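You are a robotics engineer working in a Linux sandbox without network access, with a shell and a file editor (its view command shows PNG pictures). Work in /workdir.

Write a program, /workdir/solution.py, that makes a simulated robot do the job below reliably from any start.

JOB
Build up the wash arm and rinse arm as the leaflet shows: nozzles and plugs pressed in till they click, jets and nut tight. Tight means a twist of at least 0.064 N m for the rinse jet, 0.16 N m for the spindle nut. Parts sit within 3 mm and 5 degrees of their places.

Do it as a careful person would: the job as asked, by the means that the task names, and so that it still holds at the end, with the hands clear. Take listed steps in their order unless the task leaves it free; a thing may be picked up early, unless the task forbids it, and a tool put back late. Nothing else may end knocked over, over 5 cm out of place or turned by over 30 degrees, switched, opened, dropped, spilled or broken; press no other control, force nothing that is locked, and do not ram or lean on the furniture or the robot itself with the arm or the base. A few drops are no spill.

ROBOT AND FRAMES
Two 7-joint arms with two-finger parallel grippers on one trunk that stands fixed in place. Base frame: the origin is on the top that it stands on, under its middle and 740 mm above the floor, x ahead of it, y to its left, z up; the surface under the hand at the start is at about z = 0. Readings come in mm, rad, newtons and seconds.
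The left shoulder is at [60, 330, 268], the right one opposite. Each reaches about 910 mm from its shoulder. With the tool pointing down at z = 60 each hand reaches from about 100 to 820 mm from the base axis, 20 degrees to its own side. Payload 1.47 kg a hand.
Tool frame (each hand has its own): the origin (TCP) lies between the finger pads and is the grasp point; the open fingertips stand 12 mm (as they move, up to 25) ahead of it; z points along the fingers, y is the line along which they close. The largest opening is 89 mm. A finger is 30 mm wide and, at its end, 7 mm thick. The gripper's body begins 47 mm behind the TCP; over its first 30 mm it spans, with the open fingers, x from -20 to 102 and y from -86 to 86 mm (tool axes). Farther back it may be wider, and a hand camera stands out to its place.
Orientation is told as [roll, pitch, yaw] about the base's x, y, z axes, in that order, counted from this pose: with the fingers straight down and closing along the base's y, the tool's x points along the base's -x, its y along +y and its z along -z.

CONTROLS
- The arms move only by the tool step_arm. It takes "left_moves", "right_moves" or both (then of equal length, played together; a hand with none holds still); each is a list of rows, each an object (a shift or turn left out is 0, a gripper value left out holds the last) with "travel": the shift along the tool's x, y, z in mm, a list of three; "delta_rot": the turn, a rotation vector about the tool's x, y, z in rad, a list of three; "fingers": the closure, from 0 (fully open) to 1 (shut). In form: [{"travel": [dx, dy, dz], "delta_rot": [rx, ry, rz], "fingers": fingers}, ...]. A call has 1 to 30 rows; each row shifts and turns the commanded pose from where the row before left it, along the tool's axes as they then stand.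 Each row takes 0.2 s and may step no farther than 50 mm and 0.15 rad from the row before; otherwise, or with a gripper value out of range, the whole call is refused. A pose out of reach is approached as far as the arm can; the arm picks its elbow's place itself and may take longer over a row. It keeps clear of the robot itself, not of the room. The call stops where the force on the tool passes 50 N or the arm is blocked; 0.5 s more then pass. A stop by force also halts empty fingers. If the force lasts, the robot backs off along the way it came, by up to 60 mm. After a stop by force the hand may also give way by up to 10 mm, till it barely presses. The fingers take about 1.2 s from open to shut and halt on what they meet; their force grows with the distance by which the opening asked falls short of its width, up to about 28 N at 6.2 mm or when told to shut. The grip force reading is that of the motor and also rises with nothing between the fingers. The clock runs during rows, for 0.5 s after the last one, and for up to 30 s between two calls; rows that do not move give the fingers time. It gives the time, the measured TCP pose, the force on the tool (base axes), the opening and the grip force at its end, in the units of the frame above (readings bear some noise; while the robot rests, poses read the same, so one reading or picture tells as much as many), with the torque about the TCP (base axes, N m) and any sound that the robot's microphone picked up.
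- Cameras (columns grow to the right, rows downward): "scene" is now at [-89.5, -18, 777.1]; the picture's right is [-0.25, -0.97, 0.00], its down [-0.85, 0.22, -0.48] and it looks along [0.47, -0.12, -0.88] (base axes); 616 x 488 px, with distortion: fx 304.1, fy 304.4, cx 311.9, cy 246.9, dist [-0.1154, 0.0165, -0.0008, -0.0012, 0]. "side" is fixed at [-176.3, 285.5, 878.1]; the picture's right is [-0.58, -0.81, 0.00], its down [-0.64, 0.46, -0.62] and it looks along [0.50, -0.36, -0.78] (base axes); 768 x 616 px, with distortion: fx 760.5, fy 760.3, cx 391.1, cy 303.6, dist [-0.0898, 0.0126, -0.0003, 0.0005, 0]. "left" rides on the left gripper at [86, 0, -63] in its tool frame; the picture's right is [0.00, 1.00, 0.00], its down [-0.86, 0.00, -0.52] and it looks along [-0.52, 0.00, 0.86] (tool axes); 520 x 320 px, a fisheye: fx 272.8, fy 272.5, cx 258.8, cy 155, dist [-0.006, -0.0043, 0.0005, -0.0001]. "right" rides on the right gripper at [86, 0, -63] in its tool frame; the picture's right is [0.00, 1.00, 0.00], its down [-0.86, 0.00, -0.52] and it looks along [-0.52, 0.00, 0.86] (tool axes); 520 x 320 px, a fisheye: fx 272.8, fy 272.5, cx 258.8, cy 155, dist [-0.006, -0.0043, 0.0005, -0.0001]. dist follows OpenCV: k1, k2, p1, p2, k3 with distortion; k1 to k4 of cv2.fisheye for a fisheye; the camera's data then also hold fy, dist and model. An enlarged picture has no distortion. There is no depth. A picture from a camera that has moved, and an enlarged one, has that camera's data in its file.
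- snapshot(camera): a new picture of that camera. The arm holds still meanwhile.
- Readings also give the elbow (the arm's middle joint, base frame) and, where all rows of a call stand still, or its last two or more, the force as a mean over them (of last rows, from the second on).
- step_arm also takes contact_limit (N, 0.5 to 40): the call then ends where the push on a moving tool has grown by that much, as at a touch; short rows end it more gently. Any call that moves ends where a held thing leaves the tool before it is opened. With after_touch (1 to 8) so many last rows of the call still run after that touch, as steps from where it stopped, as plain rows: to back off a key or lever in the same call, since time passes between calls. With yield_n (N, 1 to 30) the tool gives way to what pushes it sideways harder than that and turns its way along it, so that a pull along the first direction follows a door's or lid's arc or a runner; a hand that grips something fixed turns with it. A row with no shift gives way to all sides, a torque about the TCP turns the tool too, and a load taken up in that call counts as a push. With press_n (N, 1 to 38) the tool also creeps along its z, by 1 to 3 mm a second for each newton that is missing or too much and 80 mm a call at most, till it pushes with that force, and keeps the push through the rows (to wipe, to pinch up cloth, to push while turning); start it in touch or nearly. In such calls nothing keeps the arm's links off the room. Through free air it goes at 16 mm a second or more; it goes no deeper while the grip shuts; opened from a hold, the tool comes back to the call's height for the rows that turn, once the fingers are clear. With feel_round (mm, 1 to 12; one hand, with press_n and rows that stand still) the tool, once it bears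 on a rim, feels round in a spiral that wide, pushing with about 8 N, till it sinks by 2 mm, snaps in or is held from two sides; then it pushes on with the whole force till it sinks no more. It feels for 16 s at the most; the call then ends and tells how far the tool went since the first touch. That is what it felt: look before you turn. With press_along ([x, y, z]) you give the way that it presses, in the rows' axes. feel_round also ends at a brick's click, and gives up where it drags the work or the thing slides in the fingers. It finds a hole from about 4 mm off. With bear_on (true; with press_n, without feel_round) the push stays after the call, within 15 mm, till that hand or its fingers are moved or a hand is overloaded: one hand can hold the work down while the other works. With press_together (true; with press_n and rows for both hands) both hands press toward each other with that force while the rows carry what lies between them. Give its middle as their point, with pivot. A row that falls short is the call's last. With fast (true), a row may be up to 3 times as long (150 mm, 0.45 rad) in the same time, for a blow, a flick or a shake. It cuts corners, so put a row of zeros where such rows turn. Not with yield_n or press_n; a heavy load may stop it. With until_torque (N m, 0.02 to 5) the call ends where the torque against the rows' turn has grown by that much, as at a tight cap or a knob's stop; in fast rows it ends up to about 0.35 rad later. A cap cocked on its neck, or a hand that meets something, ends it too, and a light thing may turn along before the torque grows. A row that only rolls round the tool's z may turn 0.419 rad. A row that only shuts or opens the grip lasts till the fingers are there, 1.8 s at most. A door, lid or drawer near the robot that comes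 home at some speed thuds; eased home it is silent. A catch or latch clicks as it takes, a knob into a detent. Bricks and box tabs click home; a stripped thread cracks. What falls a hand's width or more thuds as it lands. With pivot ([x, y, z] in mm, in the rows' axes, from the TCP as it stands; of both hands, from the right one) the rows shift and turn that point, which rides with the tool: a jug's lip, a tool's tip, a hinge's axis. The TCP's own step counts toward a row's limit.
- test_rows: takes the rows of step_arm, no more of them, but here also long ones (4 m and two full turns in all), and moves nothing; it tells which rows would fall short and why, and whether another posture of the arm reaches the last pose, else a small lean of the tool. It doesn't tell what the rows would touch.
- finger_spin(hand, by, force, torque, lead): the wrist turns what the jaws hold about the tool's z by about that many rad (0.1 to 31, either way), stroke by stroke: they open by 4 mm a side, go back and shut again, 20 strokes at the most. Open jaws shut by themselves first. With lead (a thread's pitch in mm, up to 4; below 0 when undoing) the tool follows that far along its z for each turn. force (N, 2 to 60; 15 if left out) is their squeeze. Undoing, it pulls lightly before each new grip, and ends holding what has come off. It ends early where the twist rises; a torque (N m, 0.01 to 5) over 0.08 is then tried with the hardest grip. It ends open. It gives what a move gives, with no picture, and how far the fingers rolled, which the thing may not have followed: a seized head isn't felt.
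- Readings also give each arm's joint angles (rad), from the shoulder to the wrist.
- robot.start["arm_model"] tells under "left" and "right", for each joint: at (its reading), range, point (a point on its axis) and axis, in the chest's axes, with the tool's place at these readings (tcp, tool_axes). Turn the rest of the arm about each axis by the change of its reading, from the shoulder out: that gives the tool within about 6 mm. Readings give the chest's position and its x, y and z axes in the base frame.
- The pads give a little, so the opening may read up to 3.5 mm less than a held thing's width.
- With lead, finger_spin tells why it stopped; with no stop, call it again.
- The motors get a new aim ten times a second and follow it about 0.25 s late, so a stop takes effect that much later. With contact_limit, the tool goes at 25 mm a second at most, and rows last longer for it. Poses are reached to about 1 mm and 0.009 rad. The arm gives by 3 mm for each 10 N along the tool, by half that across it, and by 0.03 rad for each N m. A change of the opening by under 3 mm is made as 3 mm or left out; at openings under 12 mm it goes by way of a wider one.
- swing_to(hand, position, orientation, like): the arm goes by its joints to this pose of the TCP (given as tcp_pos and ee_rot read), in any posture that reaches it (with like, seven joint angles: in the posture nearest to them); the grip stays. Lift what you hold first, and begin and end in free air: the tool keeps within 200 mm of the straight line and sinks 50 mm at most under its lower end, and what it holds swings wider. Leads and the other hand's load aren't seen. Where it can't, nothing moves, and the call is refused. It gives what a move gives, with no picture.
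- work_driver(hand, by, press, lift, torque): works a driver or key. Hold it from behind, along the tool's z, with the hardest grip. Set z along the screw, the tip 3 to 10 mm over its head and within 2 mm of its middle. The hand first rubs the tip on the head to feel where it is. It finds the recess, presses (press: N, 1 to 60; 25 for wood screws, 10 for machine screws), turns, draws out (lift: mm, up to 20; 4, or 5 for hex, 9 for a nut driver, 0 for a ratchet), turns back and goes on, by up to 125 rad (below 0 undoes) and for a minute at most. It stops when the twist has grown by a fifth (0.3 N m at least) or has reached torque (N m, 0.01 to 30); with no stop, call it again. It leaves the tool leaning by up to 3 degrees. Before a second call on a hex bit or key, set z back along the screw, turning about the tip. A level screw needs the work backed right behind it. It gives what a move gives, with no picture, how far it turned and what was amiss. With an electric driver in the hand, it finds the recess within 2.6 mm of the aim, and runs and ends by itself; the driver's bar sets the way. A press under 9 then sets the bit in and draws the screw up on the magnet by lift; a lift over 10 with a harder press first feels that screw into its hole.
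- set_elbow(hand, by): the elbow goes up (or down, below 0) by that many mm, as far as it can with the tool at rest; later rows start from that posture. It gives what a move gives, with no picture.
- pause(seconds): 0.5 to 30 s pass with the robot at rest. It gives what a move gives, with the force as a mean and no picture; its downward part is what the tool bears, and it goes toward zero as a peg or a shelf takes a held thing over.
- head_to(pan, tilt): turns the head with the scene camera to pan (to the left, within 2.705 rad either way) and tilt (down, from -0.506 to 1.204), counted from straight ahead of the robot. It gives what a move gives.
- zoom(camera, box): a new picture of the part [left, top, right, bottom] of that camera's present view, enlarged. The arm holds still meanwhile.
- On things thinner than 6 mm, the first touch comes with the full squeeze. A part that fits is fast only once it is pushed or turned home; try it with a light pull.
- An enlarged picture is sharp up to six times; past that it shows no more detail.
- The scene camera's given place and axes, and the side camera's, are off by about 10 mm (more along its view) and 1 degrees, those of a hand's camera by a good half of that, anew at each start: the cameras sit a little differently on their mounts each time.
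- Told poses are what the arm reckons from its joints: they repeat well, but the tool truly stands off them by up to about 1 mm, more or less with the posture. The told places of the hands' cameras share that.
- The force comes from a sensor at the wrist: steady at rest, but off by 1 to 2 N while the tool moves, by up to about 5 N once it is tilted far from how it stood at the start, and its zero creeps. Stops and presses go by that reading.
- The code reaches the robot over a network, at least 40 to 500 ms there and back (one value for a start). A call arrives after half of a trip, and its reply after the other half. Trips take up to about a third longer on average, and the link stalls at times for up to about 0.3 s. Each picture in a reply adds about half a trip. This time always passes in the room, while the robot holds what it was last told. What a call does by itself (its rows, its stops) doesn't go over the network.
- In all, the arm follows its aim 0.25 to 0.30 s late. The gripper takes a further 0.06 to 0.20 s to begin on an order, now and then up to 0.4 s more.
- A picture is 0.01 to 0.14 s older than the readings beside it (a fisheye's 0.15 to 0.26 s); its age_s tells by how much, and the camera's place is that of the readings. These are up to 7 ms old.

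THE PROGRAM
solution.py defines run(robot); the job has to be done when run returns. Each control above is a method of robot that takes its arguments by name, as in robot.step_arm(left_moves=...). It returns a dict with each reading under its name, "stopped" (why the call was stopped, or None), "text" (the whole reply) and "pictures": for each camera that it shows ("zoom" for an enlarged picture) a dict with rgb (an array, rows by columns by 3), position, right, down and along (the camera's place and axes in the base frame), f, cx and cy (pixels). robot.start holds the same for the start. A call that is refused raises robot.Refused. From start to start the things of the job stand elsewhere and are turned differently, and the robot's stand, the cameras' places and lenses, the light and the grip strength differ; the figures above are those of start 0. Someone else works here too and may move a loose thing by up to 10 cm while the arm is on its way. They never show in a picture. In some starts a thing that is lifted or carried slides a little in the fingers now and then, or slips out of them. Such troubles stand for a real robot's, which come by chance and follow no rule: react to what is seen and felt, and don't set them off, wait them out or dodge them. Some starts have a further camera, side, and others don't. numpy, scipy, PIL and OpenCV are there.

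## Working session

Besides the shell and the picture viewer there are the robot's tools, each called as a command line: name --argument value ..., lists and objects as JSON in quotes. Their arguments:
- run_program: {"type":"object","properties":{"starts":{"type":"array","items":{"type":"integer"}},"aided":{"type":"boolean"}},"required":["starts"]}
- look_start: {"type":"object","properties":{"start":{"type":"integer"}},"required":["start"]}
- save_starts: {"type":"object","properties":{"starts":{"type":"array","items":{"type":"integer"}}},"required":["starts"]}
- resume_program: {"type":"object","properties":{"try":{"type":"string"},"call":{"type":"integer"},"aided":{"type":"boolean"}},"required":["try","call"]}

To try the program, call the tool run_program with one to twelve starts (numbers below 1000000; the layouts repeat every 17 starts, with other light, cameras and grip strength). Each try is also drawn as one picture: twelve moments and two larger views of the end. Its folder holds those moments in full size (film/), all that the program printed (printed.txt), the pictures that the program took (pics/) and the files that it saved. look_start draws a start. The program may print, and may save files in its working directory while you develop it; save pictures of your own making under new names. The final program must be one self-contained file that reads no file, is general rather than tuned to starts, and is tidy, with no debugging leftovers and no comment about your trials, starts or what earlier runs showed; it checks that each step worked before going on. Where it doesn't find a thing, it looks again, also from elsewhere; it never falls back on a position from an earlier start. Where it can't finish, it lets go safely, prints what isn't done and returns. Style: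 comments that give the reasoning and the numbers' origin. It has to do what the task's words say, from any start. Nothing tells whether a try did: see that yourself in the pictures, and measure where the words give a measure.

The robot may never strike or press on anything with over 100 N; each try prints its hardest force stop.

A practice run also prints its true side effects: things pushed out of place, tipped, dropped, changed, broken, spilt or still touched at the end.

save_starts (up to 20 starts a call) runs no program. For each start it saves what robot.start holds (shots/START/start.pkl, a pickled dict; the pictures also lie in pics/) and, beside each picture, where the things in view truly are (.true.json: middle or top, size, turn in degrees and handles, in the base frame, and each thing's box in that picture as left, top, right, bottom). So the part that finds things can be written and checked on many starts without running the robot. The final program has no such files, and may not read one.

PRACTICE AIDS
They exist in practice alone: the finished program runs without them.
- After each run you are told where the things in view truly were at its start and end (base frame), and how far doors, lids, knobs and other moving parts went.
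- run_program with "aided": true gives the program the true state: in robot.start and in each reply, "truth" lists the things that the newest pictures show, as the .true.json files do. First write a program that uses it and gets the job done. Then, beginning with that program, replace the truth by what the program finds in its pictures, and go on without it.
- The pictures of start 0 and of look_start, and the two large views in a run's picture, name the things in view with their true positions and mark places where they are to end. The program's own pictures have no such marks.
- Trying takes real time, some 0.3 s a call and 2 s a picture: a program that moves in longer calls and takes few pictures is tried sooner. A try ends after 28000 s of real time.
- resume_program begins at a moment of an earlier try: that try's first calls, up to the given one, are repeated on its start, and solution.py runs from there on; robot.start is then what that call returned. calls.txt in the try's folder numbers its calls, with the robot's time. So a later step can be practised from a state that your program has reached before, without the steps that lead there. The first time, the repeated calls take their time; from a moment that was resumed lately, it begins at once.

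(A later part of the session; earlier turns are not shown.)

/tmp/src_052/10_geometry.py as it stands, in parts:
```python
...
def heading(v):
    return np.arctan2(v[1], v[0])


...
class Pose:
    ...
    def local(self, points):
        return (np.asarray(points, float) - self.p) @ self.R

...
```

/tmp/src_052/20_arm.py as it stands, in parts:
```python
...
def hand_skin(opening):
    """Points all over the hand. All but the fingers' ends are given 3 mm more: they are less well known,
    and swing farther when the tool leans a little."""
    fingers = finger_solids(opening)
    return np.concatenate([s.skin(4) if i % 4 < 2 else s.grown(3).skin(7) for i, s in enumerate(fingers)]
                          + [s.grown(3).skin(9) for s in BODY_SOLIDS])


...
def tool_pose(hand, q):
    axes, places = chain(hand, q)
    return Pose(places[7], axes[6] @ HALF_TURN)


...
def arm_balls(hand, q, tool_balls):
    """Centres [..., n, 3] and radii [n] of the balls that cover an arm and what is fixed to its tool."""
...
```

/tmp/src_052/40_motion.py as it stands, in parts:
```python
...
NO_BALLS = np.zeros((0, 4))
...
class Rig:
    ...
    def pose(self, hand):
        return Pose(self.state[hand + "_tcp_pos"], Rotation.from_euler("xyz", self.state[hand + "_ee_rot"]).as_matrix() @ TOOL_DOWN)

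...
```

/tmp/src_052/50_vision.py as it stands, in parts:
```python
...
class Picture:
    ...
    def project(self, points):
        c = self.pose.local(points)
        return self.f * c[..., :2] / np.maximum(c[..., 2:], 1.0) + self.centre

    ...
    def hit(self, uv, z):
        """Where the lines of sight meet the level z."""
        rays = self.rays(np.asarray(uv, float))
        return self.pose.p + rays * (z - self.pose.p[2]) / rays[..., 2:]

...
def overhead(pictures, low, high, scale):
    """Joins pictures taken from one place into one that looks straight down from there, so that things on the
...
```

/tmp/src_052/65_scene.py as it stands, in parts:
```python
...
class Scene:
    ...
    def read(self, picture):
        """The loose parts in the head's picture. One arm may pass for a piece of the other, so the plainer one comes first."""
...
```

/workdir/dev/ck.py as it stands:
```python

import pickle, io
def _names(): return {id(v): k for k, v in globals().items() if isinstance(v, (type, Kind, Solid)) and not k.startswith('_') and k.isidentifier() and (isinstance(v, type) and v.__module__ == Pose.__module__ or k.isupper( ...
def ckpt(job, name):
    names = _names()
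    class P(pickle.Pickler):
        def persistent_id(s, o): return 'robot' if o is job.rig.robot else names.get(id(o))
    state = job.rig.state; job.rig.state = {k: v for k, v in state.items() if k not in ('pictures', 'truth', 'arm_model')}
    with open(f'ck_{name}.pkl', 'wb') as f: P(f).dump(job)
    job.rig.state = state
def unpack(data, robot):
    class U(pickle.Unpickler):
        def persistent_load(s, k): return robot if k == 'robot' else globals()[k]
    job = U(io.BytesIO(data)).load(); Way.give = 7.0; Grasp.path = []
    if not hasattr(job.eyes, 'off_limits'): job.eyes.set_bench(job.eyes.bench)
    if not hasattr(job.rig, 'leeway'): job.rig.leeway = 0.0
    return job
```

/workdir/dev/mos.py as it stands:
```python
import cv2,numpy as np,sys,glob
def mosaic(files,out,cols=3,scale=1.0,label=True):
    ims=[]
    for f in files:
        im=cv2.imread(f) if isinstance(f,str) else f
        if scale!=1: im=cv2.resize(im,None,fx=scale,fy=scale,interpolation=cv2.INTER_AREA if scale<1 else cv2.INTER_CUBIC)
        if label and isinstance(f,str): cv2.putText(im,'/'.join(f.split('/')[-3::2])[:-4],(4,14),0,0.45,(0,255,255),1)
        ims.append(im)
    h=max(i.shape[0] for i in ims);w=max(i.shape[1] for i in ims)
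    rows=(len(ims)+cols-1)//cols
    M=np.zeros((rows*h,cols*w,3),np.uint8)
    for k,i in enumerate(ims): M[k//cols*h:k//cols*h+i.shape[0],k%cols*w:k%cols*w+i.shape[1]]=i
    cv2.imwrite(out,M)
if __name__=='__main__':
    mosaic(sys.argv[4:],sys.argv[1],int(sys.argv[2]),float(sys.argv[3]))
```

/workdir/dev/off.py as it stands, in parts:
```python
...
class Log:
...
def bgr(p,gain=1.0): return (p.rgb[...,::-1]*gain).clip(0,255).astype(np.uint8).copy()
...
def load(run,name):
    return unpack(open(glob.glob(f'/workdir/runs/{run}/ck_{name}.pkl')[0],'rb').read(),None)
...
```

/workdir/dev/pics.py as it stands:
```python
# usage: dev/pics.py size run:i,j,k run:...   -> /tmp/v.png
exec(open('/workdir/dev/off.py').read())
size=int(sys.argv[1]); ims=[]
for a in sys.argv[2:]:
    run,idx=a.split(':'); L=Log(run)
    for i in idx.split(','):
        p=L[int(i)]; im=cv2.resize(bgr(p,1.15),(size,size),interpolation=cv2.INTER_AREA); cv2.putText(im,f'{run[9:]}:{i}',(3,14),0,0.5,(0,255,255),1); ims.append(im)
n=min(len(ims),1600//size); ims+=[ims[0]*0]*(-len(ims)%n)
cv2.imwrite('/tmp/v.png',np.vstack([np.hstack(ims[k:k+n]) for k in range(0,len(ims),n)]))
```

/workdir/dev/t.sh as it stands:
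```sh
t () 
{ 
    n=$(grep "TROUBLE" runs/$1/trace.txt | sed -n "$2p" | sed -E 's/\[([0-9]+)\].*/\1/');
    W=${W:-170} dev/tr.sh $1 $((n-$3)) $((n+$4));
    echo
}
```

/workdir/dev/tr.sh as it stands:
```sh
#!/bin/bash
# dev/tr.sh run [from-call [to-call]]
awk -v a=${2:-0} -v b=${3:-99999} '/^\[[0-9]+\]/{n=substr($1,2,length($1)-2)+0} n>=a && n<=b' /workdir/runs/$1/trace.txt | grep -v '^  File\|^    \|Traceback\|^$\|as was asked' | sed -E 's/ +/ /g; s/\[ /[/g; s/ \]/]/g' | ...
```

View /tmp/v.png

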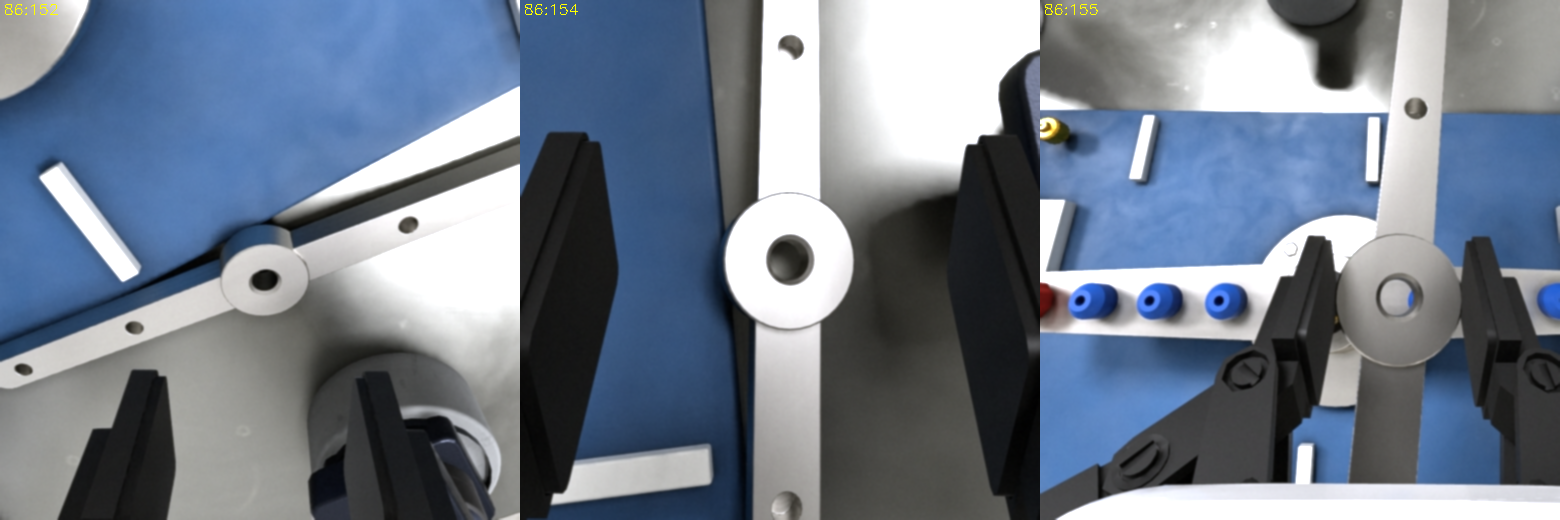

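```bash
cd /workdir && cat src/10_geometry.py src/35_parts.py
```

```text
from collections import namedtuple
from contextlib import suppress
from copy import copy
from functools import lru_cache
from itertools import islice, product, takewhile

import cv2
import numpy as np
from scipy import fft, ndimage
from scipy.optimize import least_squares
from scipy.spatial.transform import Rotation

HANDS = ("left", "right")
OTHER = {"left": "right", "right": "left"}
UP = np.array([0.0, 0.0, 1.0])
TOOL_DOWN = np.diag([-1.0, 1.0, -1.0])


class Trouble(Exception):
    """A step didn't work out; it may be tried again after a fresh look."""


class NoWay(Trouble):
    """No posture or path was found; nothing has moved."""


class Dropped(Trouble):
    """A part has left the fingers."""


# A picture that makes no sense may show up as an error in the numerics; that too calls for a fresh look.
SETBACKS = (Trouble, ValueError, IndexError, cv2.error)


# ---------------------------------------------------------------- geometry

def norm(v):
    return np.linalg.norm(v, axis=-1)


def unit(v):
    v = np.asarray(v, float)
    return v / np.maximum(norm(v), 1e-12)[..., None]


def level(v):
    return np.asarray(v) * [1.0, 1.0, 0.0]


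def wrap(angle, period=2 * np.pi):
    return (angle + period / 2) % period - period / 2


def heading(v):
    return np.arctan2(v[1], v[0])


def toward(angle):
    return np.array([np.cos(angle), np.sin(angle), 0.0])


def angle_between(a, b):
    return np.arccos(np.clip(unit(a) @ unit(b), -1, 1))


def turn(vector):
    return cv2.Rodrigues(np.array(vector, float))[0]


def turn_of(matrix):
    return Rotation.from_matrix(matrix).as_rotvec()


def shortest_turn(a, b):
    """The least rotation that takes direction a to direction b."""
    axis = np.cross(unit(a), unit(b))
    if norm(axis) < 1e-9:
        axis = np.cross(a, np.eye(3)[np.argmin(np.abs(a))])
    return turn(unit(axis) * angle_between(a, b))


def about_z(a):
    c, s = np.cos(a), np.sin(a)
    m = np.zeros(np.shape(a) + (3, 3))
    m[..., 0, 0], m[..., 0, 1], m[..., 1, 0], m[..., 1, 1], m[..., 2, 2] = c, -s, s, c, 1
    return m


def about_y(a):
    c, s = np.cos(a), np.sin(a)
    m = np.zeros(np.shape(a) + (3, 3))
    m[..., 0, 0], m[..., 0, 2], m[..., 2, 0], m[..., 2, 2], m[..., 1, 1] = c, s, -s, c, 1
    return m


def aim(yaw, pitch=0.0, roll=0.0):
    """Tool axes, from degrees. At 0 the fingers point down and the camera looks forward;
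    a pitch above 0 swings the fingers forward and the camera down, one below 0 lifts the camera."""
    yaw, pitch, roll = np.radians([yaw, pitch, roll])
    return about_z(yaw) @ about_y(-pitch) @ turn([roll, 0, 0]) @ TOOL_DOWN


class Pose:
    """A place p and axes R (as columns). Calling it takes points from its frame to the outer one."""

    def __init__(self, p, R=None):
        self.p = np.array(p, float)
        self.R = np.eye(3) if R is None else np.array(R, float)

    def __call__(self, points):
        return np.asarray(points, float) @ self.R.T + self.p

    def __mul__(self, other):
        return Pose(self(other.p), self.R @ other.R)

    def __add__(self, shift):
        return Pose(self.p + shift, self.R)

    def local(self, points):
        return (np.asarray(points, float) - self.p) @ self.R

    def inverse(self):
        return Pose(-self.R.T @ self.p, self.R.T)

    def turned(self, rotation, pivot):
        return Pose(pivot + rotation @ (self.p - pivot), rotation @ self.R)

    x = property(lambda self: self.R[:, 0])
    y = property(lambda self: self.R[:, 1])
    z = property(lambda self: self.R[:, 2])


class Solid:
    """A box, or a cylinder along z, between the corners low and high in the frame of a pose."""

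    def __init__(self, low, high, pose=None, cylinder=False):
        low, high = np.array(low, float), np.array(high, float)
        self.pose = (pose or Pose([0, 0, 0])) * Pose((low + high) / 2)
        self.half, self.cylinder = np.abs(high - low) / 2, cylinder

    def moved(self, pose):
        return Solid(-self.half, self.half, pose * self.pose, self.cylinder)

    def grown(self, margin):
        return Solid(-self.half - margin, self.half + margin, self.pose, self.cylinder)

    def extent(self):
        """Half its size along each of the base's axes."""
        return np.abs(self.pose.R) @ self.half

    def top(self):
        return self.pose.p[2] + self.extent()[2]

    def distance(self, points):
        """Signed distance of points from the surface."""
        c = np.abs(self.pose.local(points))
        if self.cylinder:
            d = [np.hypot(c[..., 0], c[..., 1]) - self.half[0], c[..., 2] - self.half[2]]
        else:
            d = [c[..., i] - self.half[i] for i in range(3)]
        return np.sqrt(sum(np.maximum(e, 0) ** 2 for e in d)) + np.minimum(np.maximum.reduce(d), 0)

    def outward(self, point):
        """The direction from the surface to a point."""
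        return unit(self.distance(point + np.eye(3)) - self.distance(point - np.eye(3)))

    def skin(self, spacing):
        """Points all over the surface."""
        grid = np.stack(np.meshgrid(*[np.linspace(-1, 1, 2 + int(2 * h / spacing)) for h in self.half]), -1).reshape(-1, 3)
        grid = grid[np.abs(grid).max(1) > 0.999]
        if self.cylinder:
            grid[:, :2] = unit(grid[:, :2]) * np.abs(grid[:, :2]).max(1, keepdims=True)
        return self.pose(grid * self.half)


BALL = unit(Solid([-1, -1, -1], [1, 1, 1]).skin(0.9))      # points all over a ball of radius 1


def cylinder(radius, low, high, pose=None):
    return Solid([-radius, -radius, low], [radius, radius, high], pose, True)


def nearest(solids, point):
    return min(solids, key=lambda solid: solid.distance(point))


def gap(points, solids):
    """The distances of points from the nearest of the solids."""
    return np.min([solid.distance(points) for solid in solids], 0)


def apart(points, solids, least):
    """Whether all points are at least so far from all solids."""
    points = points.reshape(-1, 3)
    low, high = points.min(0) - least, points.max(0) + least
    for solid in solids:
        reach = solid.extent()
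        if (solid.pose.p - reach < high).all() and (solid.pose.p + reach > low).all():
            near = points[points[:, 2] < solid.pose.p[2] + reach[2] + least]
            if solid.distance(near).min() < least:
                return False
    return True



# ---------------------------------------------------------------- the parts

def ramp(value, low, high):
    return np.clip((value - low) / (high - low), 0, 1)


def ratio(rgb, a, b):
    """The log ratio of two channels: it hardly changes between light and shade. The 8 calms the grain in the dark."""
    return np.log((rgb[..., a] + 8) / (rgb[..., b] + 8))


# How like a colour each pixel is, from 0 to 1, in pictures balanced so that the racks' white is 200.
def bluish(rgb):        # the mat
    return ramp(ratio(rgb, 2, 0), 0.25, 0.6)


def not_bluish(rgb):
    return 1 - bluish(rgb)


def blue(rgb):          # blue over green is 0.4 for the mat and 0.7 for a nozzle
    return ramp(ratio(rgb, 2, 1), 0.47, 0.62)


def red(rgb):           # red over green is 0.2 to 0.4 for yellow and brass, 0.7 for orange and 1.3 for red; less in glare
    return ramp(ratio(rgb, 0, 1), 0.25, 0.55) * ramp(ratio(rgb, 1, 2), 0.6, 0.35)


def orange(rgb):
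    return ramp(ratio(rgb, 0, 1), 0.3, 0.55) * ramp(ratio(rgb, 1, 2), 0.15, 0.4)


def golden(rgb):        # brass turns olive where it mirrors the mat
    return ramp(np.abs(ratio(rgb, 0, 1) - 0.1), 0.52, 0.4) * ramp(ratio(rgb, 1, 2), 0.1, 0.45) * ramp(ratio(rgb, 0, 2), -0.1, 0.2)


def green(rgb):
    return ramp(ratio(rgb, 1, 0), 0.25, 0.55) * ramp(ratio(rgb, 1, 2), 0.0, 0.2)


def black(rgb):
    return ramp(rgb.max(-1), 85, 45) * ramp(np.abs(ratio(rgb, 2, 0)), 0.55, 0.3)


def white(rgb):
    return ramp(rgb.min(-1), 110, 150)


def lathe(profile, at=(0, 0, 0), count=36):
    """Points on a body of revolution, from pairs of radius and height."""
    angles = np.linspace(0, 2 * np.pi, count, endpoint=False)
    return np.concatenate([np.c_[r * np.cos(angles), r * np.sin(angles), np.full(count, h)] for r, h in profile]) + at


def slab(quarter, *heights):
    """Points on a prism, from a quarter of its outline."""
    return np.array([[i * x, j * y, h] for x, y in quarter for i in (1, -1) for j in (1, -1) for h in heights], float)


def end_face(body, side):
    return body[side * body[:, 2] > (side * body[:, 2]).max() - 0.1]


class Feature:
    """Edges to look for: the outline of convex bodies, less what lies behind `front`. `signal` tells the colour
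    inside it. With `facing` it shows only from one end of the part (+1 or -1), or only from the side (0)."""

    def __init__(self, bodies, signal=None, spacing=1.0, facing=None, front=()):
        self.bodies, self.signal, self.spacing, self.facing, self.front = list(bodies), signal, spacing, facing, list(front)


# Where the fingers can take a part: the middle along its x and z, half the length along z, and the width.
Band = namedtuple("Band", "x z half width")


class Kind:
    """One kind of part. Its frame has z up along its axis when it is fitted, and the origin in the middle of the
    band that the fingers take it by. Heights are given from its lower end. `bodies` are convex, the main one first."""

    def __init__(self, name, count, colour, band, width, bodies, bore=0.0):
        self.name, self.count, self.colour, self.width, self.bore = name, count, colour, width, bore
        self.middle, self.band = np.mean(band), (band[1] - band[0]) / 2
        self.bodies = [(body if isinstance(body, np.ndarray) else lathe(body)) - UP * self.middle for body in bodies]
        self.points = np.concatenate(self.bodies)
        self.top, self.radius = self.points[:, 2].max(), norm(self.points).max()
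        self.solids = [cylinder(norm(b[:, :2]).max(), b[:, 2].min(), b[:, 2].max()) for b in self.bodies]
        self.core = self.solids     # what the hand that grips it has to stay out of
        self.balls = np.array([[0, 0, 0, self.radius]])
        # How far along z the middle of its outline lies.
        self.bulk = np.average([s.pose.p[2] for s in self.solids], weights=[s.half[0] * s.half[2] for s in self.solids])
        self.bands = [Band(0, 0, self.band, width)]
        self.features = [Feature(self.bodies, colour)]
        for side in (1, -1):
            ends = [(side * body[:, 2]).max() for body in self.bodies]
            beyond = [body for body, end in zip(self.bodies, ends) if end > ends[0]]
            self.features += [Feature([end_face(self.bodies[0], side)], facing=side, front=beyond)]
            self.features += [Feature([end_face(body, side)], facing=side) for body in beyond]
            if bore:
                self.features += [Feature([lathe([(bore / 2, side * (max(ends) - 0.8))])], facing=side)]


class Bar(Kind):
    """A spray arm: a bar along x with blind holes, and a hub. Its polished sides mirror what is round them, so its
    `features` are only the edges of its top faces. `edges` are all that it has, for when it may lie in any way."""

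    def __init__(self, name, quarter, thickness, hub, bore, holes):
        super().__init__(name, 1, None, (0, hub[1]), hub[0], [slab(quarter, 0, thickness), [(hub[0] / 2, 0), (hub[0] / 2, hub[1])]], bore)
        self.face, self.half_widths = thickness - self.middle, np.array(quarter, float)
        rims = [lathe([(size / 2, self.face)], [side * x, 0, 0]) for x, size in holes for side in (1, -1)]
        self.solids[0] = Solid(self.bodies[0].min(0), self.bodies[0].max(0))
        waist = [1, quarter[1][1] / quarter[0][1], 1]      # the bar tapers
        self.core = [Solid(self.bodies[0].min(0) * waist, self.bodies[0].max(0) * waist), self.solids[1]]
        self.balls = np.array([[x, 0, 0, hub[0] / 2] for x in np.linspace(-0.92, 0.92, 15) * quarter[-1][0]])
        self.edges = [Feature(self.bodies, spacing=4, facing=0)]
        for side in (-1, 1):
            face, disc = (end_face(body, side) for body in self.bodies)
            self.features = [Feature([face], None, 4, side, self.bodies[1:]),
                             *[Feature(rims, None, 1.5, side)] * (side > 0),
                             Feature([disc], None, 2, side, [face] * (side < 0)),        # flush underneath
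                             Feature([lathe([(bore / 2, side * (self.top - 0.8))])], None, 1.5, side)]
            self.edges += self.features + [Feature(self.bodies, None, 4, side, [face, disc])]

    def band_at(self, reach, half=None):
        """The bar's sides at some distance from the hub, or only their top `2 * half` mm."""
        half = half or self.solids[0].half[2]
        return Band(reach, self.face - half, half, round(2 * float(np.interp(abs(reach) - FINGER_HALF, *self.half_widths.T)), 1))


def washer(name, colour, outer, bore, height):
    return Kind(name, 1, colour, (0, height), outer, [[(outer / 2, 0), (outer / 2, height)]], bore)


# All sizes in mm, measured in enlarged pictures of calibrated cameras and by gripping.
SEAL = washer("seal ring", green, 54, 35, 8)
THRUST = washer("thrust washer", white, 46, 13, 8)
SPACER = washer("spacer sleeve", golden, 28, 13, 16)
TOP_WASHER = washer("top washer", orange, 32, 13, 8)
BUSH = Kind("bearing bush", 1, black, (22, 31), 38, [[(19, 22.3), (19, 30.7)], [(9, 0), (10, 1), (10, 22.3)]], 13)
NOZZLE = Kind("wash nozzle", 6, blue, (10, 21.5), 20.8, [[(10.4, 10), (10.4, 21.5), (6, 26)], [(3.6, 0), (5.1, 1.5), (5.1, 10)]])
PLUG = Kind("end plug", 2, red, (10.5, 25), 25, [[(12.1, 10.5), (12.1, 24.6), (10.7, 26)], [(5.5, 0), (7, 1.5), (7, 10.5)]])
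JET = Kind("rinse jet", 4, golden, (8.5, 19.5), 21,
           [[(10.4, 8.5), (10.4, 19), (9, 20.5)], [(3, 0), (4, 2.5), (4, 8.5)], [(4.8, 20.5), (4, 25)]])
NUT = Kind("spindle nut", 1, black, (12.5, 25), 35.7, [[(17.8, 12.5), (17.8, 25)], [(11.5, 0), (11.5, 12.5)]])
for stemmed in (BUSH, NOZZLE, PLUG, JET, NUT):      # the second body is the stem
    stemmed.bands.append(Band(0, stemmed.solids[1].pose.p[2], stemmed.solids[1].half[2] - 1, 2 * stemmed.solids[1].half[0]))
LOBES = [(12.1, 7), (17.4, 1.9)]        # the nut's knob is a star: three bars with pointed ends and a chamfered top
STAR = [np.r_[slab(LOBES, -6, 5.6), slab(0.95 * np.array(LOBES), 6.4)] @ about_z(k * np.pi / 3) for k in range(3)]
NUT.features = [Feature(STAR, black)] + [Feature([end_face(b, side) for b in STAR], facing=side) for side in (1, -1)]
WASH_ARM = Bar("wash arm", [(0, 24), (185, 17.6), (192, 15), (197.5, 9), (199.5, 0)], 20, (58, 26), 21,
               [(60, 11), (100, 11), (140, 11), (180, 14.6)])
RINSE_ARM = Bar("rinse arm", [(0, 11.2), (145.5, 9.6), (150.5, 8), (153.5, 4.5), (154.5, 0)], 15, (42, 18), 13,
                [(70, 9), (135, 9)])
ARMS = (WASH_ARM, RINSE_ARM)
# The rinse arm weighs 1.6 N and can be carried by its bar. The wash arm weighs 3.7 N, and tips in such a grip.
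RINSE_ARM.bands += [RINSE_ARM.band_at(side * reach) for reach in (40, 70, 100, 135) for side in (1, -1)]
SMALL_KINDS = (SEAL, THRUST, SPACER, TOP_WASHER, BUSH, NOZZLE, PLUG, JET, NUT)

# The manifold's origin is on the table under its axis, so its heights are those of the base frame.
MANIFOLD = Kind("manifold", 1, None, (0, 0), 140, [
    [(69.4, 8), (69.4, 19.3)], [(34.4, 28.8), (30, 39)], [(16.5, 39), (16.5, 46), (15, 47.5)], [(6, 48), (6, 132.4)],
    [(4, 132.4), (4, 145.5), (3.2, 146.4)]])
MANIFOLD.solids += [cylinder(62.5, 19, 25), cylinder(48, 19, 29)]       # the bolts' heads, and the foot's slope
MANIFOLD.features = [Feature([lathe([(69.4, 19.3)], count=90)], spacing=3, front=MANIFOLD.bodies[1:]),
                     Feature([lathe([(5.4, 24.1)], 57 * toward(np.pi / 4 + k * np.pi / 2)) for k in range(4)], spacing=2,
                             front=MANIFOLD.bodies[1:]),
                     Feature([lathe([(30, 39.2)], count=60)], spacing=2, front=MANIFOLD.bodies[2:]),
                     Feature(MANIFOLD.bodies[3:], spacing=1.5)]


class Part:
    """A part where it was last seen or put. `close` tells that a hand's camera has measured it there."""

    def __init__(self, kind, pose, share=1.0, close=False):
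        self.kind, self.pose, self.share, self.close = kind, pose, share, close
        self.carried = []       # the parts that are fitted to it

    def move(self, pose):
        for part in self.carried:
            part.move(pose * self.pose.inverse() * part.pose)
        self.pose = pose

    def blend(self, pose):
        """Goes halfway to a new finding, where that is no surer than the earlier ones."""
        self.move(Pose((self.pose.p + pose.p) / 2, turn(turn_of(pose.R @ self.pose.R.T) / 2) @ self.pose.R))

    def heights(self):
        z = self.pose(self.kind.points)[:, 2]
        return z.min(), z.max()

    def bounds(self):
        """Solids that surely hold the part. From the head alone, it isn't sure which way a turned part lies."""
        if self.close or self.kind in ARMS or len(self.kind.bodies) == 1:
            return [solid.grown(1 if self.close else 4) for solid in self.solids()]
        low, high = self.heights()
        return [cylinder(self.kind.radius + 3, low - 4, high + 5, Pose(level(self.pose.p)))]

    def bodies(self):
        return [self.pose(body) for body in self.kind.bodies]

    def features(self):
        return self.kind.edges if self.kind in ARMS and self.tilt() > 25 else self.kind.features

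    def solids(self):
        return [solid.moved(self.pose) for solid in self.kind.solids]

    def skin(self, spacing):
        return np.concatenate([solid.skin(spacing) for solid in self.solids()])

    def tilt(self):
        return np.degrees(angle_between(self.pose.z, UP))

    def roll(self):
        """How far an arm is turned about its length: 0 when it is the right way up."""
        return np.arctan2(self.pose.y[2], self.pose.z[2])

    def __repr__(self):  #DEV
        return f"{self.kind.name.split()[-1] if self.kind in (NOZZLE, PLUG, JET, NUT, BUSH) else self.kind.name.split()[0]}{np.round(self.pose.p, 1)} t{self.tilt():.0f} a{np.degrees(heading(self.pose.z if self.tilt() > 30 and self.tilt() < 150 else self.pose.x)):.0f} s{self.share:.2f}{'' if self.close else '?'}"  #DEV
```

```bash
cd /workdir && . dev/t.sh; W=200 t 052_start98 2 22 0 | grep -v "REFUSED"; W=200 t 052_start98 3 14 0 | grep -v "REFUSED";  W=200 t 052_start98 4 24 0 | grep -v "REFUSED"; W=200 t 052_start98 5 24 0 | grep -v "REFUSED"; W=200 t 052_start97 2 24 0 | grep -v "REFUSED"
```

```text
[954] sweep [659.02 280.51 15.] []
[958] sweep [660.46 -379.49 15.] [nut[778.5 -392.2 17.8] t90 a-67 s0.50?]
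[963] sweep [658.65 450.51 15.] [nozzle[746.7 447.2 10.4] t90 a101 s0.80?]
[969] inspect [746.73 447.24 10.4] [nozzle[747.5 447.5 10.3] t90 a100 s0.96]
[969] take left nozzle[747.5 447.5 10.3] t90 a100 s0.96 lean 30.0 (0, 90, 26.0) spot [8. 0. 18.] 38.0 1.45
[973] refit nozzle[747.5 447.5 10.3] t90 a100 s0.96 by [-0.62 0.17 -0.] [-0.04 -0.01 0.4] 0.98 pic 151
[974] TROUBLE wash nozzle at -140 mm Trouble('the fingers met something beside the wash nozzle') None 

[1016] inspect [746.85 447.63 10.26] [nozzle[747.4 447.4 10.3] t90 a100 s0.95]
[1016] take left nozzle[747.4 447.4 10.3] t90 a100 s0.95 lean 45.0 (0, -90, 26.0) spot [-8.5 -0. 18.] 38.0 1.89
[1022] refit nozzle[747.4 447.4 10.3] t90 a100 s0.95 by [0.18 0.12 -0.] [-0.01 -0. 0.05] 0.99 pic 164
[1023] TROUBLE wash nozzle at -140 mm Trouble('the fingers met something beside the wash nozzle') None 

[1073] in hand [-0.3 -0.01 -0.18] [-0.04 -0.15 0.03] 0.99 w 26.7 pic 178
[1074] lower 59.6 -> 8 False [0.27 -0.46 8.27] [-0.04 -0.1 0.09]
[1075] lower 8.3 -> -6 True [0.27 0.04 -1.73] [0.06 0. 0.49]
[1084] inspect [514.05 265.19 19.14] [nozzle[513.9 269.1 18.4] t90 a27 s0.85]
[1084] take left nozzle[513.9 269.1 18.4] t90 a27 s0.85 lean 34.0 (-56, 0, 20.8) spot [1.5 -0. 22.5] 32.8 2.69
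[1088] refit nozzle[513.9 269.1 18.4] t90 a27 s0.85 by [0.27 -0.18 -0.] [-0.05 0.1 1.22] 0.89 pic 181
[1091] touched True True -1.85 [-0.1 -0.06 -1.85]
[1093] grip 20.8 20.8 27.6 [-0.31 1.97 2.62]
[1095] put down at [454.51 55.06 23.75]
[1096] STOP! step_arm stopped in row 6 (left hand): the held thing left the tool; the commanded pose is now the measured one
[1096] TROUBLE wash nozzle at -140 mm Dropped('stopped in row 6 (left hand): the held thing left the tool; the commanded pose is now the measured one') None 

[1119] on seat? [-0.06 -1.15 10.91] nozzle[369.6 -191.4 92.5] t5 a87 s0.16? 0.0 pic 190
[1127] inspect [482.65 248.28 18.25] [nozzle[486.5 249.6 19.7] t132 a-136 s0.94]
[1127] take left nozzle[486.5 249.6 19.7] t132 a-136 s0.94 lean 27.0 (15, 90, 20.8) spot [-2. -0. 19.5] 32.8 1.13
[1131] refit nozzle[486.5 249.6 19.7] t132 a-136 s0.94 by [-0.23 0.33 -0.] [0.04 -0.04 0.32] 0.97 pic 194
[1133] touched True True -1.77 [-0.24 -0.45 -1.77]
[1135] grip 21.1 20.8 27.3 [0.83 -0.25 2.22]
[1137] put down at [484.45 85.13 18.39]
[1138] STOP! step_arm stopped in row 15 (left hand): the held thing left the tool; the commanded pose is now the measured one
[1138] TROUBLE wash nozzle at -140 mm Dropped('stopped in row 15 (left hand): the held thing left the tool; the commanded pose is now the measured one') None 

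[603] bear 14.6 [366.3 190.2 108.4] [0.94 -1.16 12.26] 0.2 [0.49 0.91 9.48]
[604] bear 16.3 [366.5 190.3 107.3] [-0.07 -0.5 15.57] 0.4 [-0.38 0.35 11.84]
[605] bear 19.6 [366.4 190.3 107.1] [0.92 0.13 17.65] 0.3 [0.45 -0.55 13.56]
[606] >> heard: snap
[606] bear 21.7 [366. 190.2 104.1] [2.02 -0.11 15.5] -0.3 [0.84 -1.17 13.59]
[607] bear 0 [366.2 190.1 105.5] [0.45 -2.44 2.28] -1.8 [0.47 2.93 3.7]
[608] bear 0 [367. 189.7 105.5] [-0.37 -0.99 -1.38] -1.4 [0.28 1.37 0.23]
[614] ===== wash nozzle at -60 mm t 1012 real 1609 cpu 100 None
[624] inspect [180.03 239.71 10.4] [nozzle[181.2 240.3 10.4] t90 a-143 s0.96]
[626] take right nozzle[181.2 240.3 10.4] t90 a-143 s0.96 lean 30.0 (-60, 0, 20.8) spot [-0. 0. 22.5] 32.8 3.43
[627] TROUBLE wash nozzle at -60 mm NoWay('the right arm has no posture for this') None 
```

```bash
cd /workdir && python3 - <<'E'
exec(open('/workdir/dev/off.py').read())
M=pickle.load(open('runs/052_start98/moves.pkl','rb'))
L=Log('052_start98'); print(L.bench.p,heading(L.bench.x))
for n,c,a,r,t in M:
    if (972<=n<=975 or 1021<=n<=1024 or 1062<=n<=1070) and 'left_torque' in r:
        q=np.array(r['left_joint angles']); T=tool_pose('left',q); sk=T(hand_skin(38.0)); C,R=arm_balls('left',q,NO_BALLS)
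        i=sk[:,0].argmax(); j=(C[:,0]+R).argmax(); k=(C[:,1]+R).argmax()
        print(n,c,len(a.get('left_moves',[])),r['left_tcp_pos'],np.degrees(r['left_ee_rot']),r['left_contact_force'],r['left_torque'],'maxx',sk[i],(C[:,0]+R).max().round(),'maxy',sk[:,1].max().round(),(C[:,1]+R).max().round(),q,(r['stopped'] or '')[:40])
E
python3 dev/pics.py 420 052_start98:148,149,150,151
```

```text
[369.74 -50.12   0.  ] 0.0021805245488539793
972 step_arm 1 [726.2, 444.1, 92.1] [  0.29 -29.79  10.37] [0.0, 0.2, 0.7] [-0.06, 0.03, -0.02] maxx [755.29 424.2   77.93] 682.0 maxy 509.0 470.0 [ 0.29  0.67 -0.47  1.79  0.78  0.28  2.61] 
974 step_arm 9 [741.2, 443.2, 57.0] [  0.06 -30.19  10.43] [-1.2, 0.1, 1.2] [-0.05, 0.02, -0.05] maxx [770.32 422.79  42.58] 696.0 maxy 507.0 469.0 [ 0.23  0.78 -0.4   1.71  0.83  0.24  2.57] stopped in row 9 (left hand): the force 
975 step_arm 4 [742.4, 444.2, 77.5] [  0.17 -30.19  10.43] [0.0, 0.2, 0.4] [-0.05, 0.0, -0.02] maxx [772.37 423.12  64.16] 697.0 maxy 508.0 469.0 [ 0.26  0.74 -0.44  1.72  0.8   0.28  2.6 ] 
1021 step_arm 1 [721.3, 443.4, 91.0] [  -0.17   45.09 -169.48] [-0.1, 0.2, 0.8] [-0.05, 0.05, -0.03] maxx [761.62 432.85 212.6 ] 640.0 maxy 506.0 499.0 [-0.15  0.62  0.    2.03  0.1  -0.29 -0.07] 
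1023 step_arm 9 [738.9, 443.1, 53.0] [  -0.17   44.92 -170.  ] [-1.8, 0.8, -0.2] [-0.03, 0.0, -0.05] maxx [779.54 431.88 175.11] 658.0 maxy 506.0 504.0 [-0.16  0.75  0.01  1.93  0.09 -0.32 -0.07] stopped in row 9 (left hand): the force 
1024 step_arm 4 [739.8, 442.9, 73.9] [  -0.17   44.98 -170.  ] [0.0, 0.0, 0.4] [-0.02, 0.03, -0.01] maxx [780.54 431.86 196.24] 659.0 maxy 506.0 502.0 [-0.15  0.7   0.01  1.94  0.09 -0.29 -0.07] 
1062 swing_to 0 [734.5, 445.1, 93.8] [ -0.11  59.87 180.02] [0.1, 0.2, 0.3] [-0.02, 0.03, -0.03] maxx [763.13 419.46  94.3 ] 624.0 maxy 510.0 491.0 [ 0.31  0.69 -0.54  1.83  2.53  0.48 -2.35] 
1063 step_arm 1 [734.8, 444.5, 94.4] [ -0.17  59.87 179.79] [-0.2, 0.3, 0.7] [-0.04, 0.06, -0.06] maxx [763.28 419.42  94.75] 624.0 maxy 510.0 491.0 [ 0.32  0.69 -0.55  1.83  2.53  0.48 -2.35] 
1065 step_arm 9 [734.5, 444.4, 53.6] [  -0.17   59.99 -179.62] [-0.3, 0.3, 0.5] [-0.04, 0.02, -0.06] maxx [763.17 419.78  54.12] 623.0 maxy 510.0 489.0 [ 0.32  0.79 -0.55  1.81  2.63  0.54 -2.4 ] 
1066 step_arm 13 [734.9, 444.7, 31.6] [  -0.23   59.87 -179.68] [-0.1, 0.4, 0.6] [-0.04, 0.06, -0.06] maxx [763.39 418.38  32.36] 624.0 maxy 509.0 488.0 [ 0.32  0.84 -0.55  1.8   2.67  0.57 -2.41] 
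1067 step_arm 1 [734.8, 444.6, 31.5] [  -0.17   60.39 -179.68] [-0.2, 0.4, 0.7] [-0.04, 0.07, -0.07] maxx [763.25 419.03  32.62] 623.0 maxy 510.0 488.0 [ 0.32  0.85 -0.56  1.8   2.68  0.58 -2.42] 
1068 step_arm 1 [734.9, 444.6, 31.5] [  -0.17   60.39 -179.68] [-0.2, 0.5, 0.7] [-0.05, 0.05, -0.07] maxx [764.08 418.72  33.47] 623.0 maxy 509.0 488.0 [ 0.32  0.85 -0.56  1.8   2.68  0.58 -2.42] 
1069 step_arm 5 [734.4, 444.4, 45.4] [  -0.17   60.39 -179.62] [-0.1, 0.3, 0.5] [-0.03, 0.03, -0.05] maxx [763.28 418.22  46.37] 623.0 maxy 509.0 488.0 [ 0.33  0.81 -0.56  1.81  2.66  0.56 -2.41] 
1070 step_arm 3 [734.1, 444.6, 95.4] [  -0.06   60.39 -179.62] [0.0, -0.1, 0.8] [0.0, 0.1, 0.0] maxx [763.02 418.95  96.83] 622.0 maxy 510.0 488.0 [ 0.34  0.7  -0.57  1.84  2.56  0.49 -2.35] 
```

View /tmp/v.png

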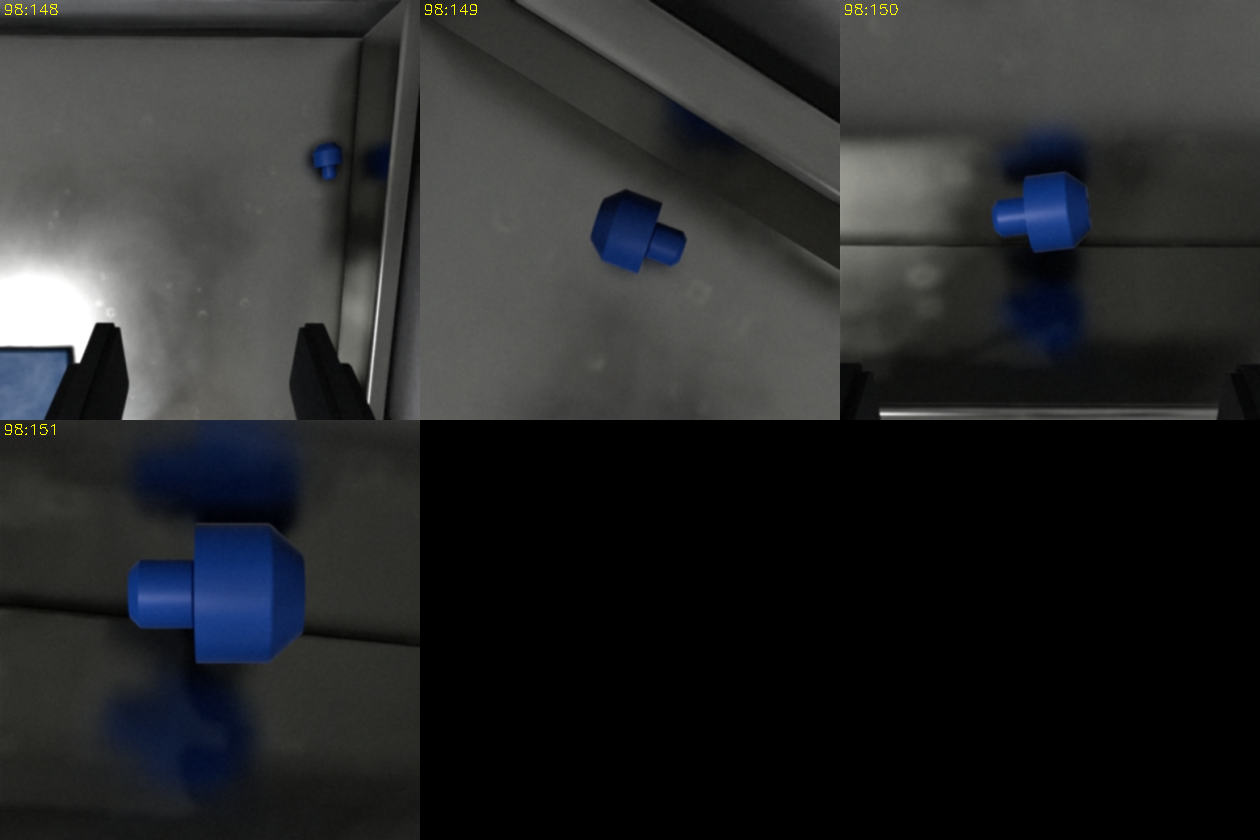

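```bash
cd /workdir && python3 - <<'E'
exec(open('/workdir/dev/off.py').read())
L=Log('052_start98')
for i,pts in ((148,[(360,38),(341,300),(20,35),(200,37)]),(150,[(20,243),(400,245)]),(151,[(10,182),(410,222)])):
    p=L[i]; s=p.rgb.shape[1]/420; print(i,p.rgb.shape,p.pose.p)
    for uv in pts: print('   ',L.bench.local(p.hit(np.array(uv)*s,0)))
# the top edge: its height if it lies in the plane x = 398..402
for i,uv in ((148,(391,150)),(148,(375,380)),(150,(200,408))):
    p=L[i]; s=p.rgb.shape[1]/420
    print(i,[(z,L.bench.local(p.hit(np.array(uv)*s,z))[0].round(1)) for z in (30,40,50,60,70,80,100)])
ims=[]
for r in ('052_start98','052_start86','052_start85','052_start97'):
    L=Log(r); p=L[0]; 
    o=overhead([p],L.bench.p+[250,-700,0],L.bench.p+[560,700,0],0.9); im=bgr(o,1.6)
    for x in (400,420):
        for y in range(-700,700,25):
            u,v=o.project(L.bench([x,y,0])).astype(int); cv2.circle(im,(u,v),1,(0,0,255),-1)
    ims.append(im)
cv2.imwrite('/tmp/v.png',np.vstack([i[:,:1250] for i in ims]))
E
```

```text
148 (520, 520, 3) [657.07 426.02 284.05]
    [399.74 581.92   0.  ]
    [401.21 380.84   0.  ]
    [151.36 582.21   0.  ]
    [282.37 581.78   0.  ]
150 (520, 520, 3) [616.51 446.56 146.76]
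    [402.36 438.34   0.  ]
    [401.88 554.97   0.  ]
151 (520, 520, 3) [617.74 423.38 102.7 ]
    [401.82 462.83   0.  ]
    [401.57 533.45   0.  ]
148 [(30, np.float64(415.8)), (40, np.float64(410.8)), (50, np.float64(405.8)), (60, np.float64(400.8)), (70, np.float64(395.7)), (80, np.float64(390.7)), (100, np.float64(380.7))]
148 [(30, np.float64(421.4)), (40, np.float64(416.2)), (50, np.float64(411.0)), (60, np.float64(405.7)), (70, np.float64(400.5)), (80, np.float64(395.3)), (100, np.float64(384.8))]
150 [(30, np.float64(447.5)), (40, np.float64(430.4)), (50, np.float64(413.3)), (60, np.float64(396.2)), (70, np.float64(379.1)), (80, np.float64(362.0)), (100, np.float64(327.8))]
```

View /tmp/v.png

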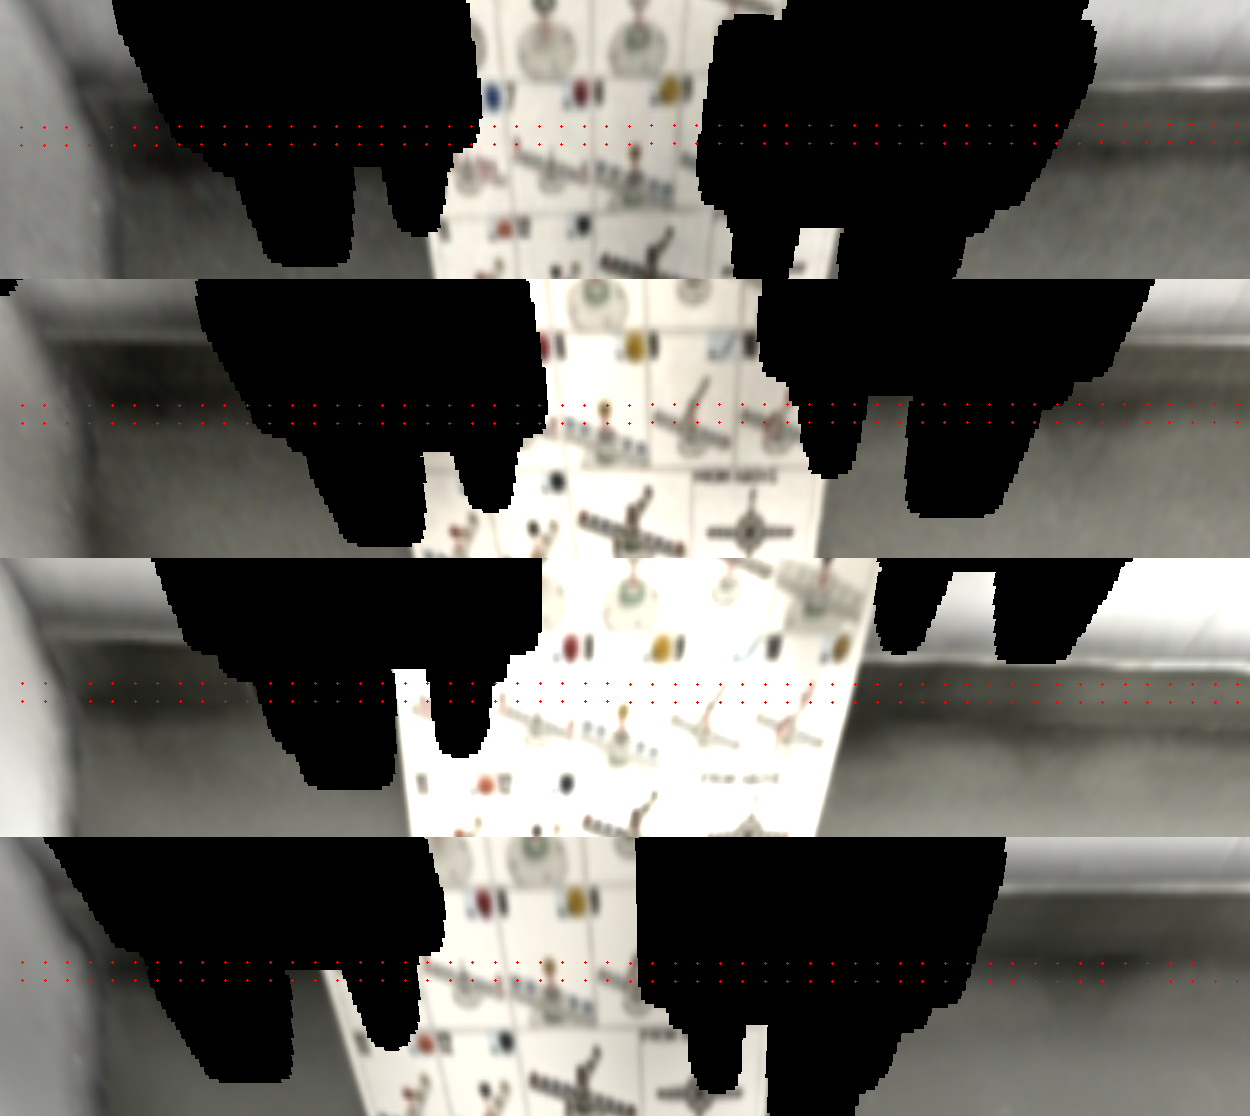

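```bash
cd /workdir && python3 - <<'E'
exec(open('/workdir/dev/off.py').read())
ims=[]
for r in sorted(glob.glob('runs/052_*')):
    L=Log(r.split('/')[-1]); i=[j for j,e in enumerate(L.L) if e['name']=='scene'][-6:]
    P=[L[j] for j in i]
    o=overhead(P,L.bench.p+[-250,520,0],L.bench.p+[330,680,0],0.9); im=bgr(o,1.6)
    for y in (582,601.5):
        for x in range(-250,330,40):
            u,v=o.project(L.bench([x,y,0])).round().astype(int); cv2.circle(im,(u,v),1,(0,0,255),-1)
    cv2.putText(im,r[14:],(5,20),0,0.6,(0,255,255),2); ims.append(im[:515,:140])
L=Log('052_start98'); big=[cv2.resize(bgr(L[i],1.6),(560,560)) for i in (148,147,146)]
cv2.imwrite('/tmp/v.png',np.vstack([np.hstack(ims),np.hstack(big)]))
E
```

```text
(no output)
```

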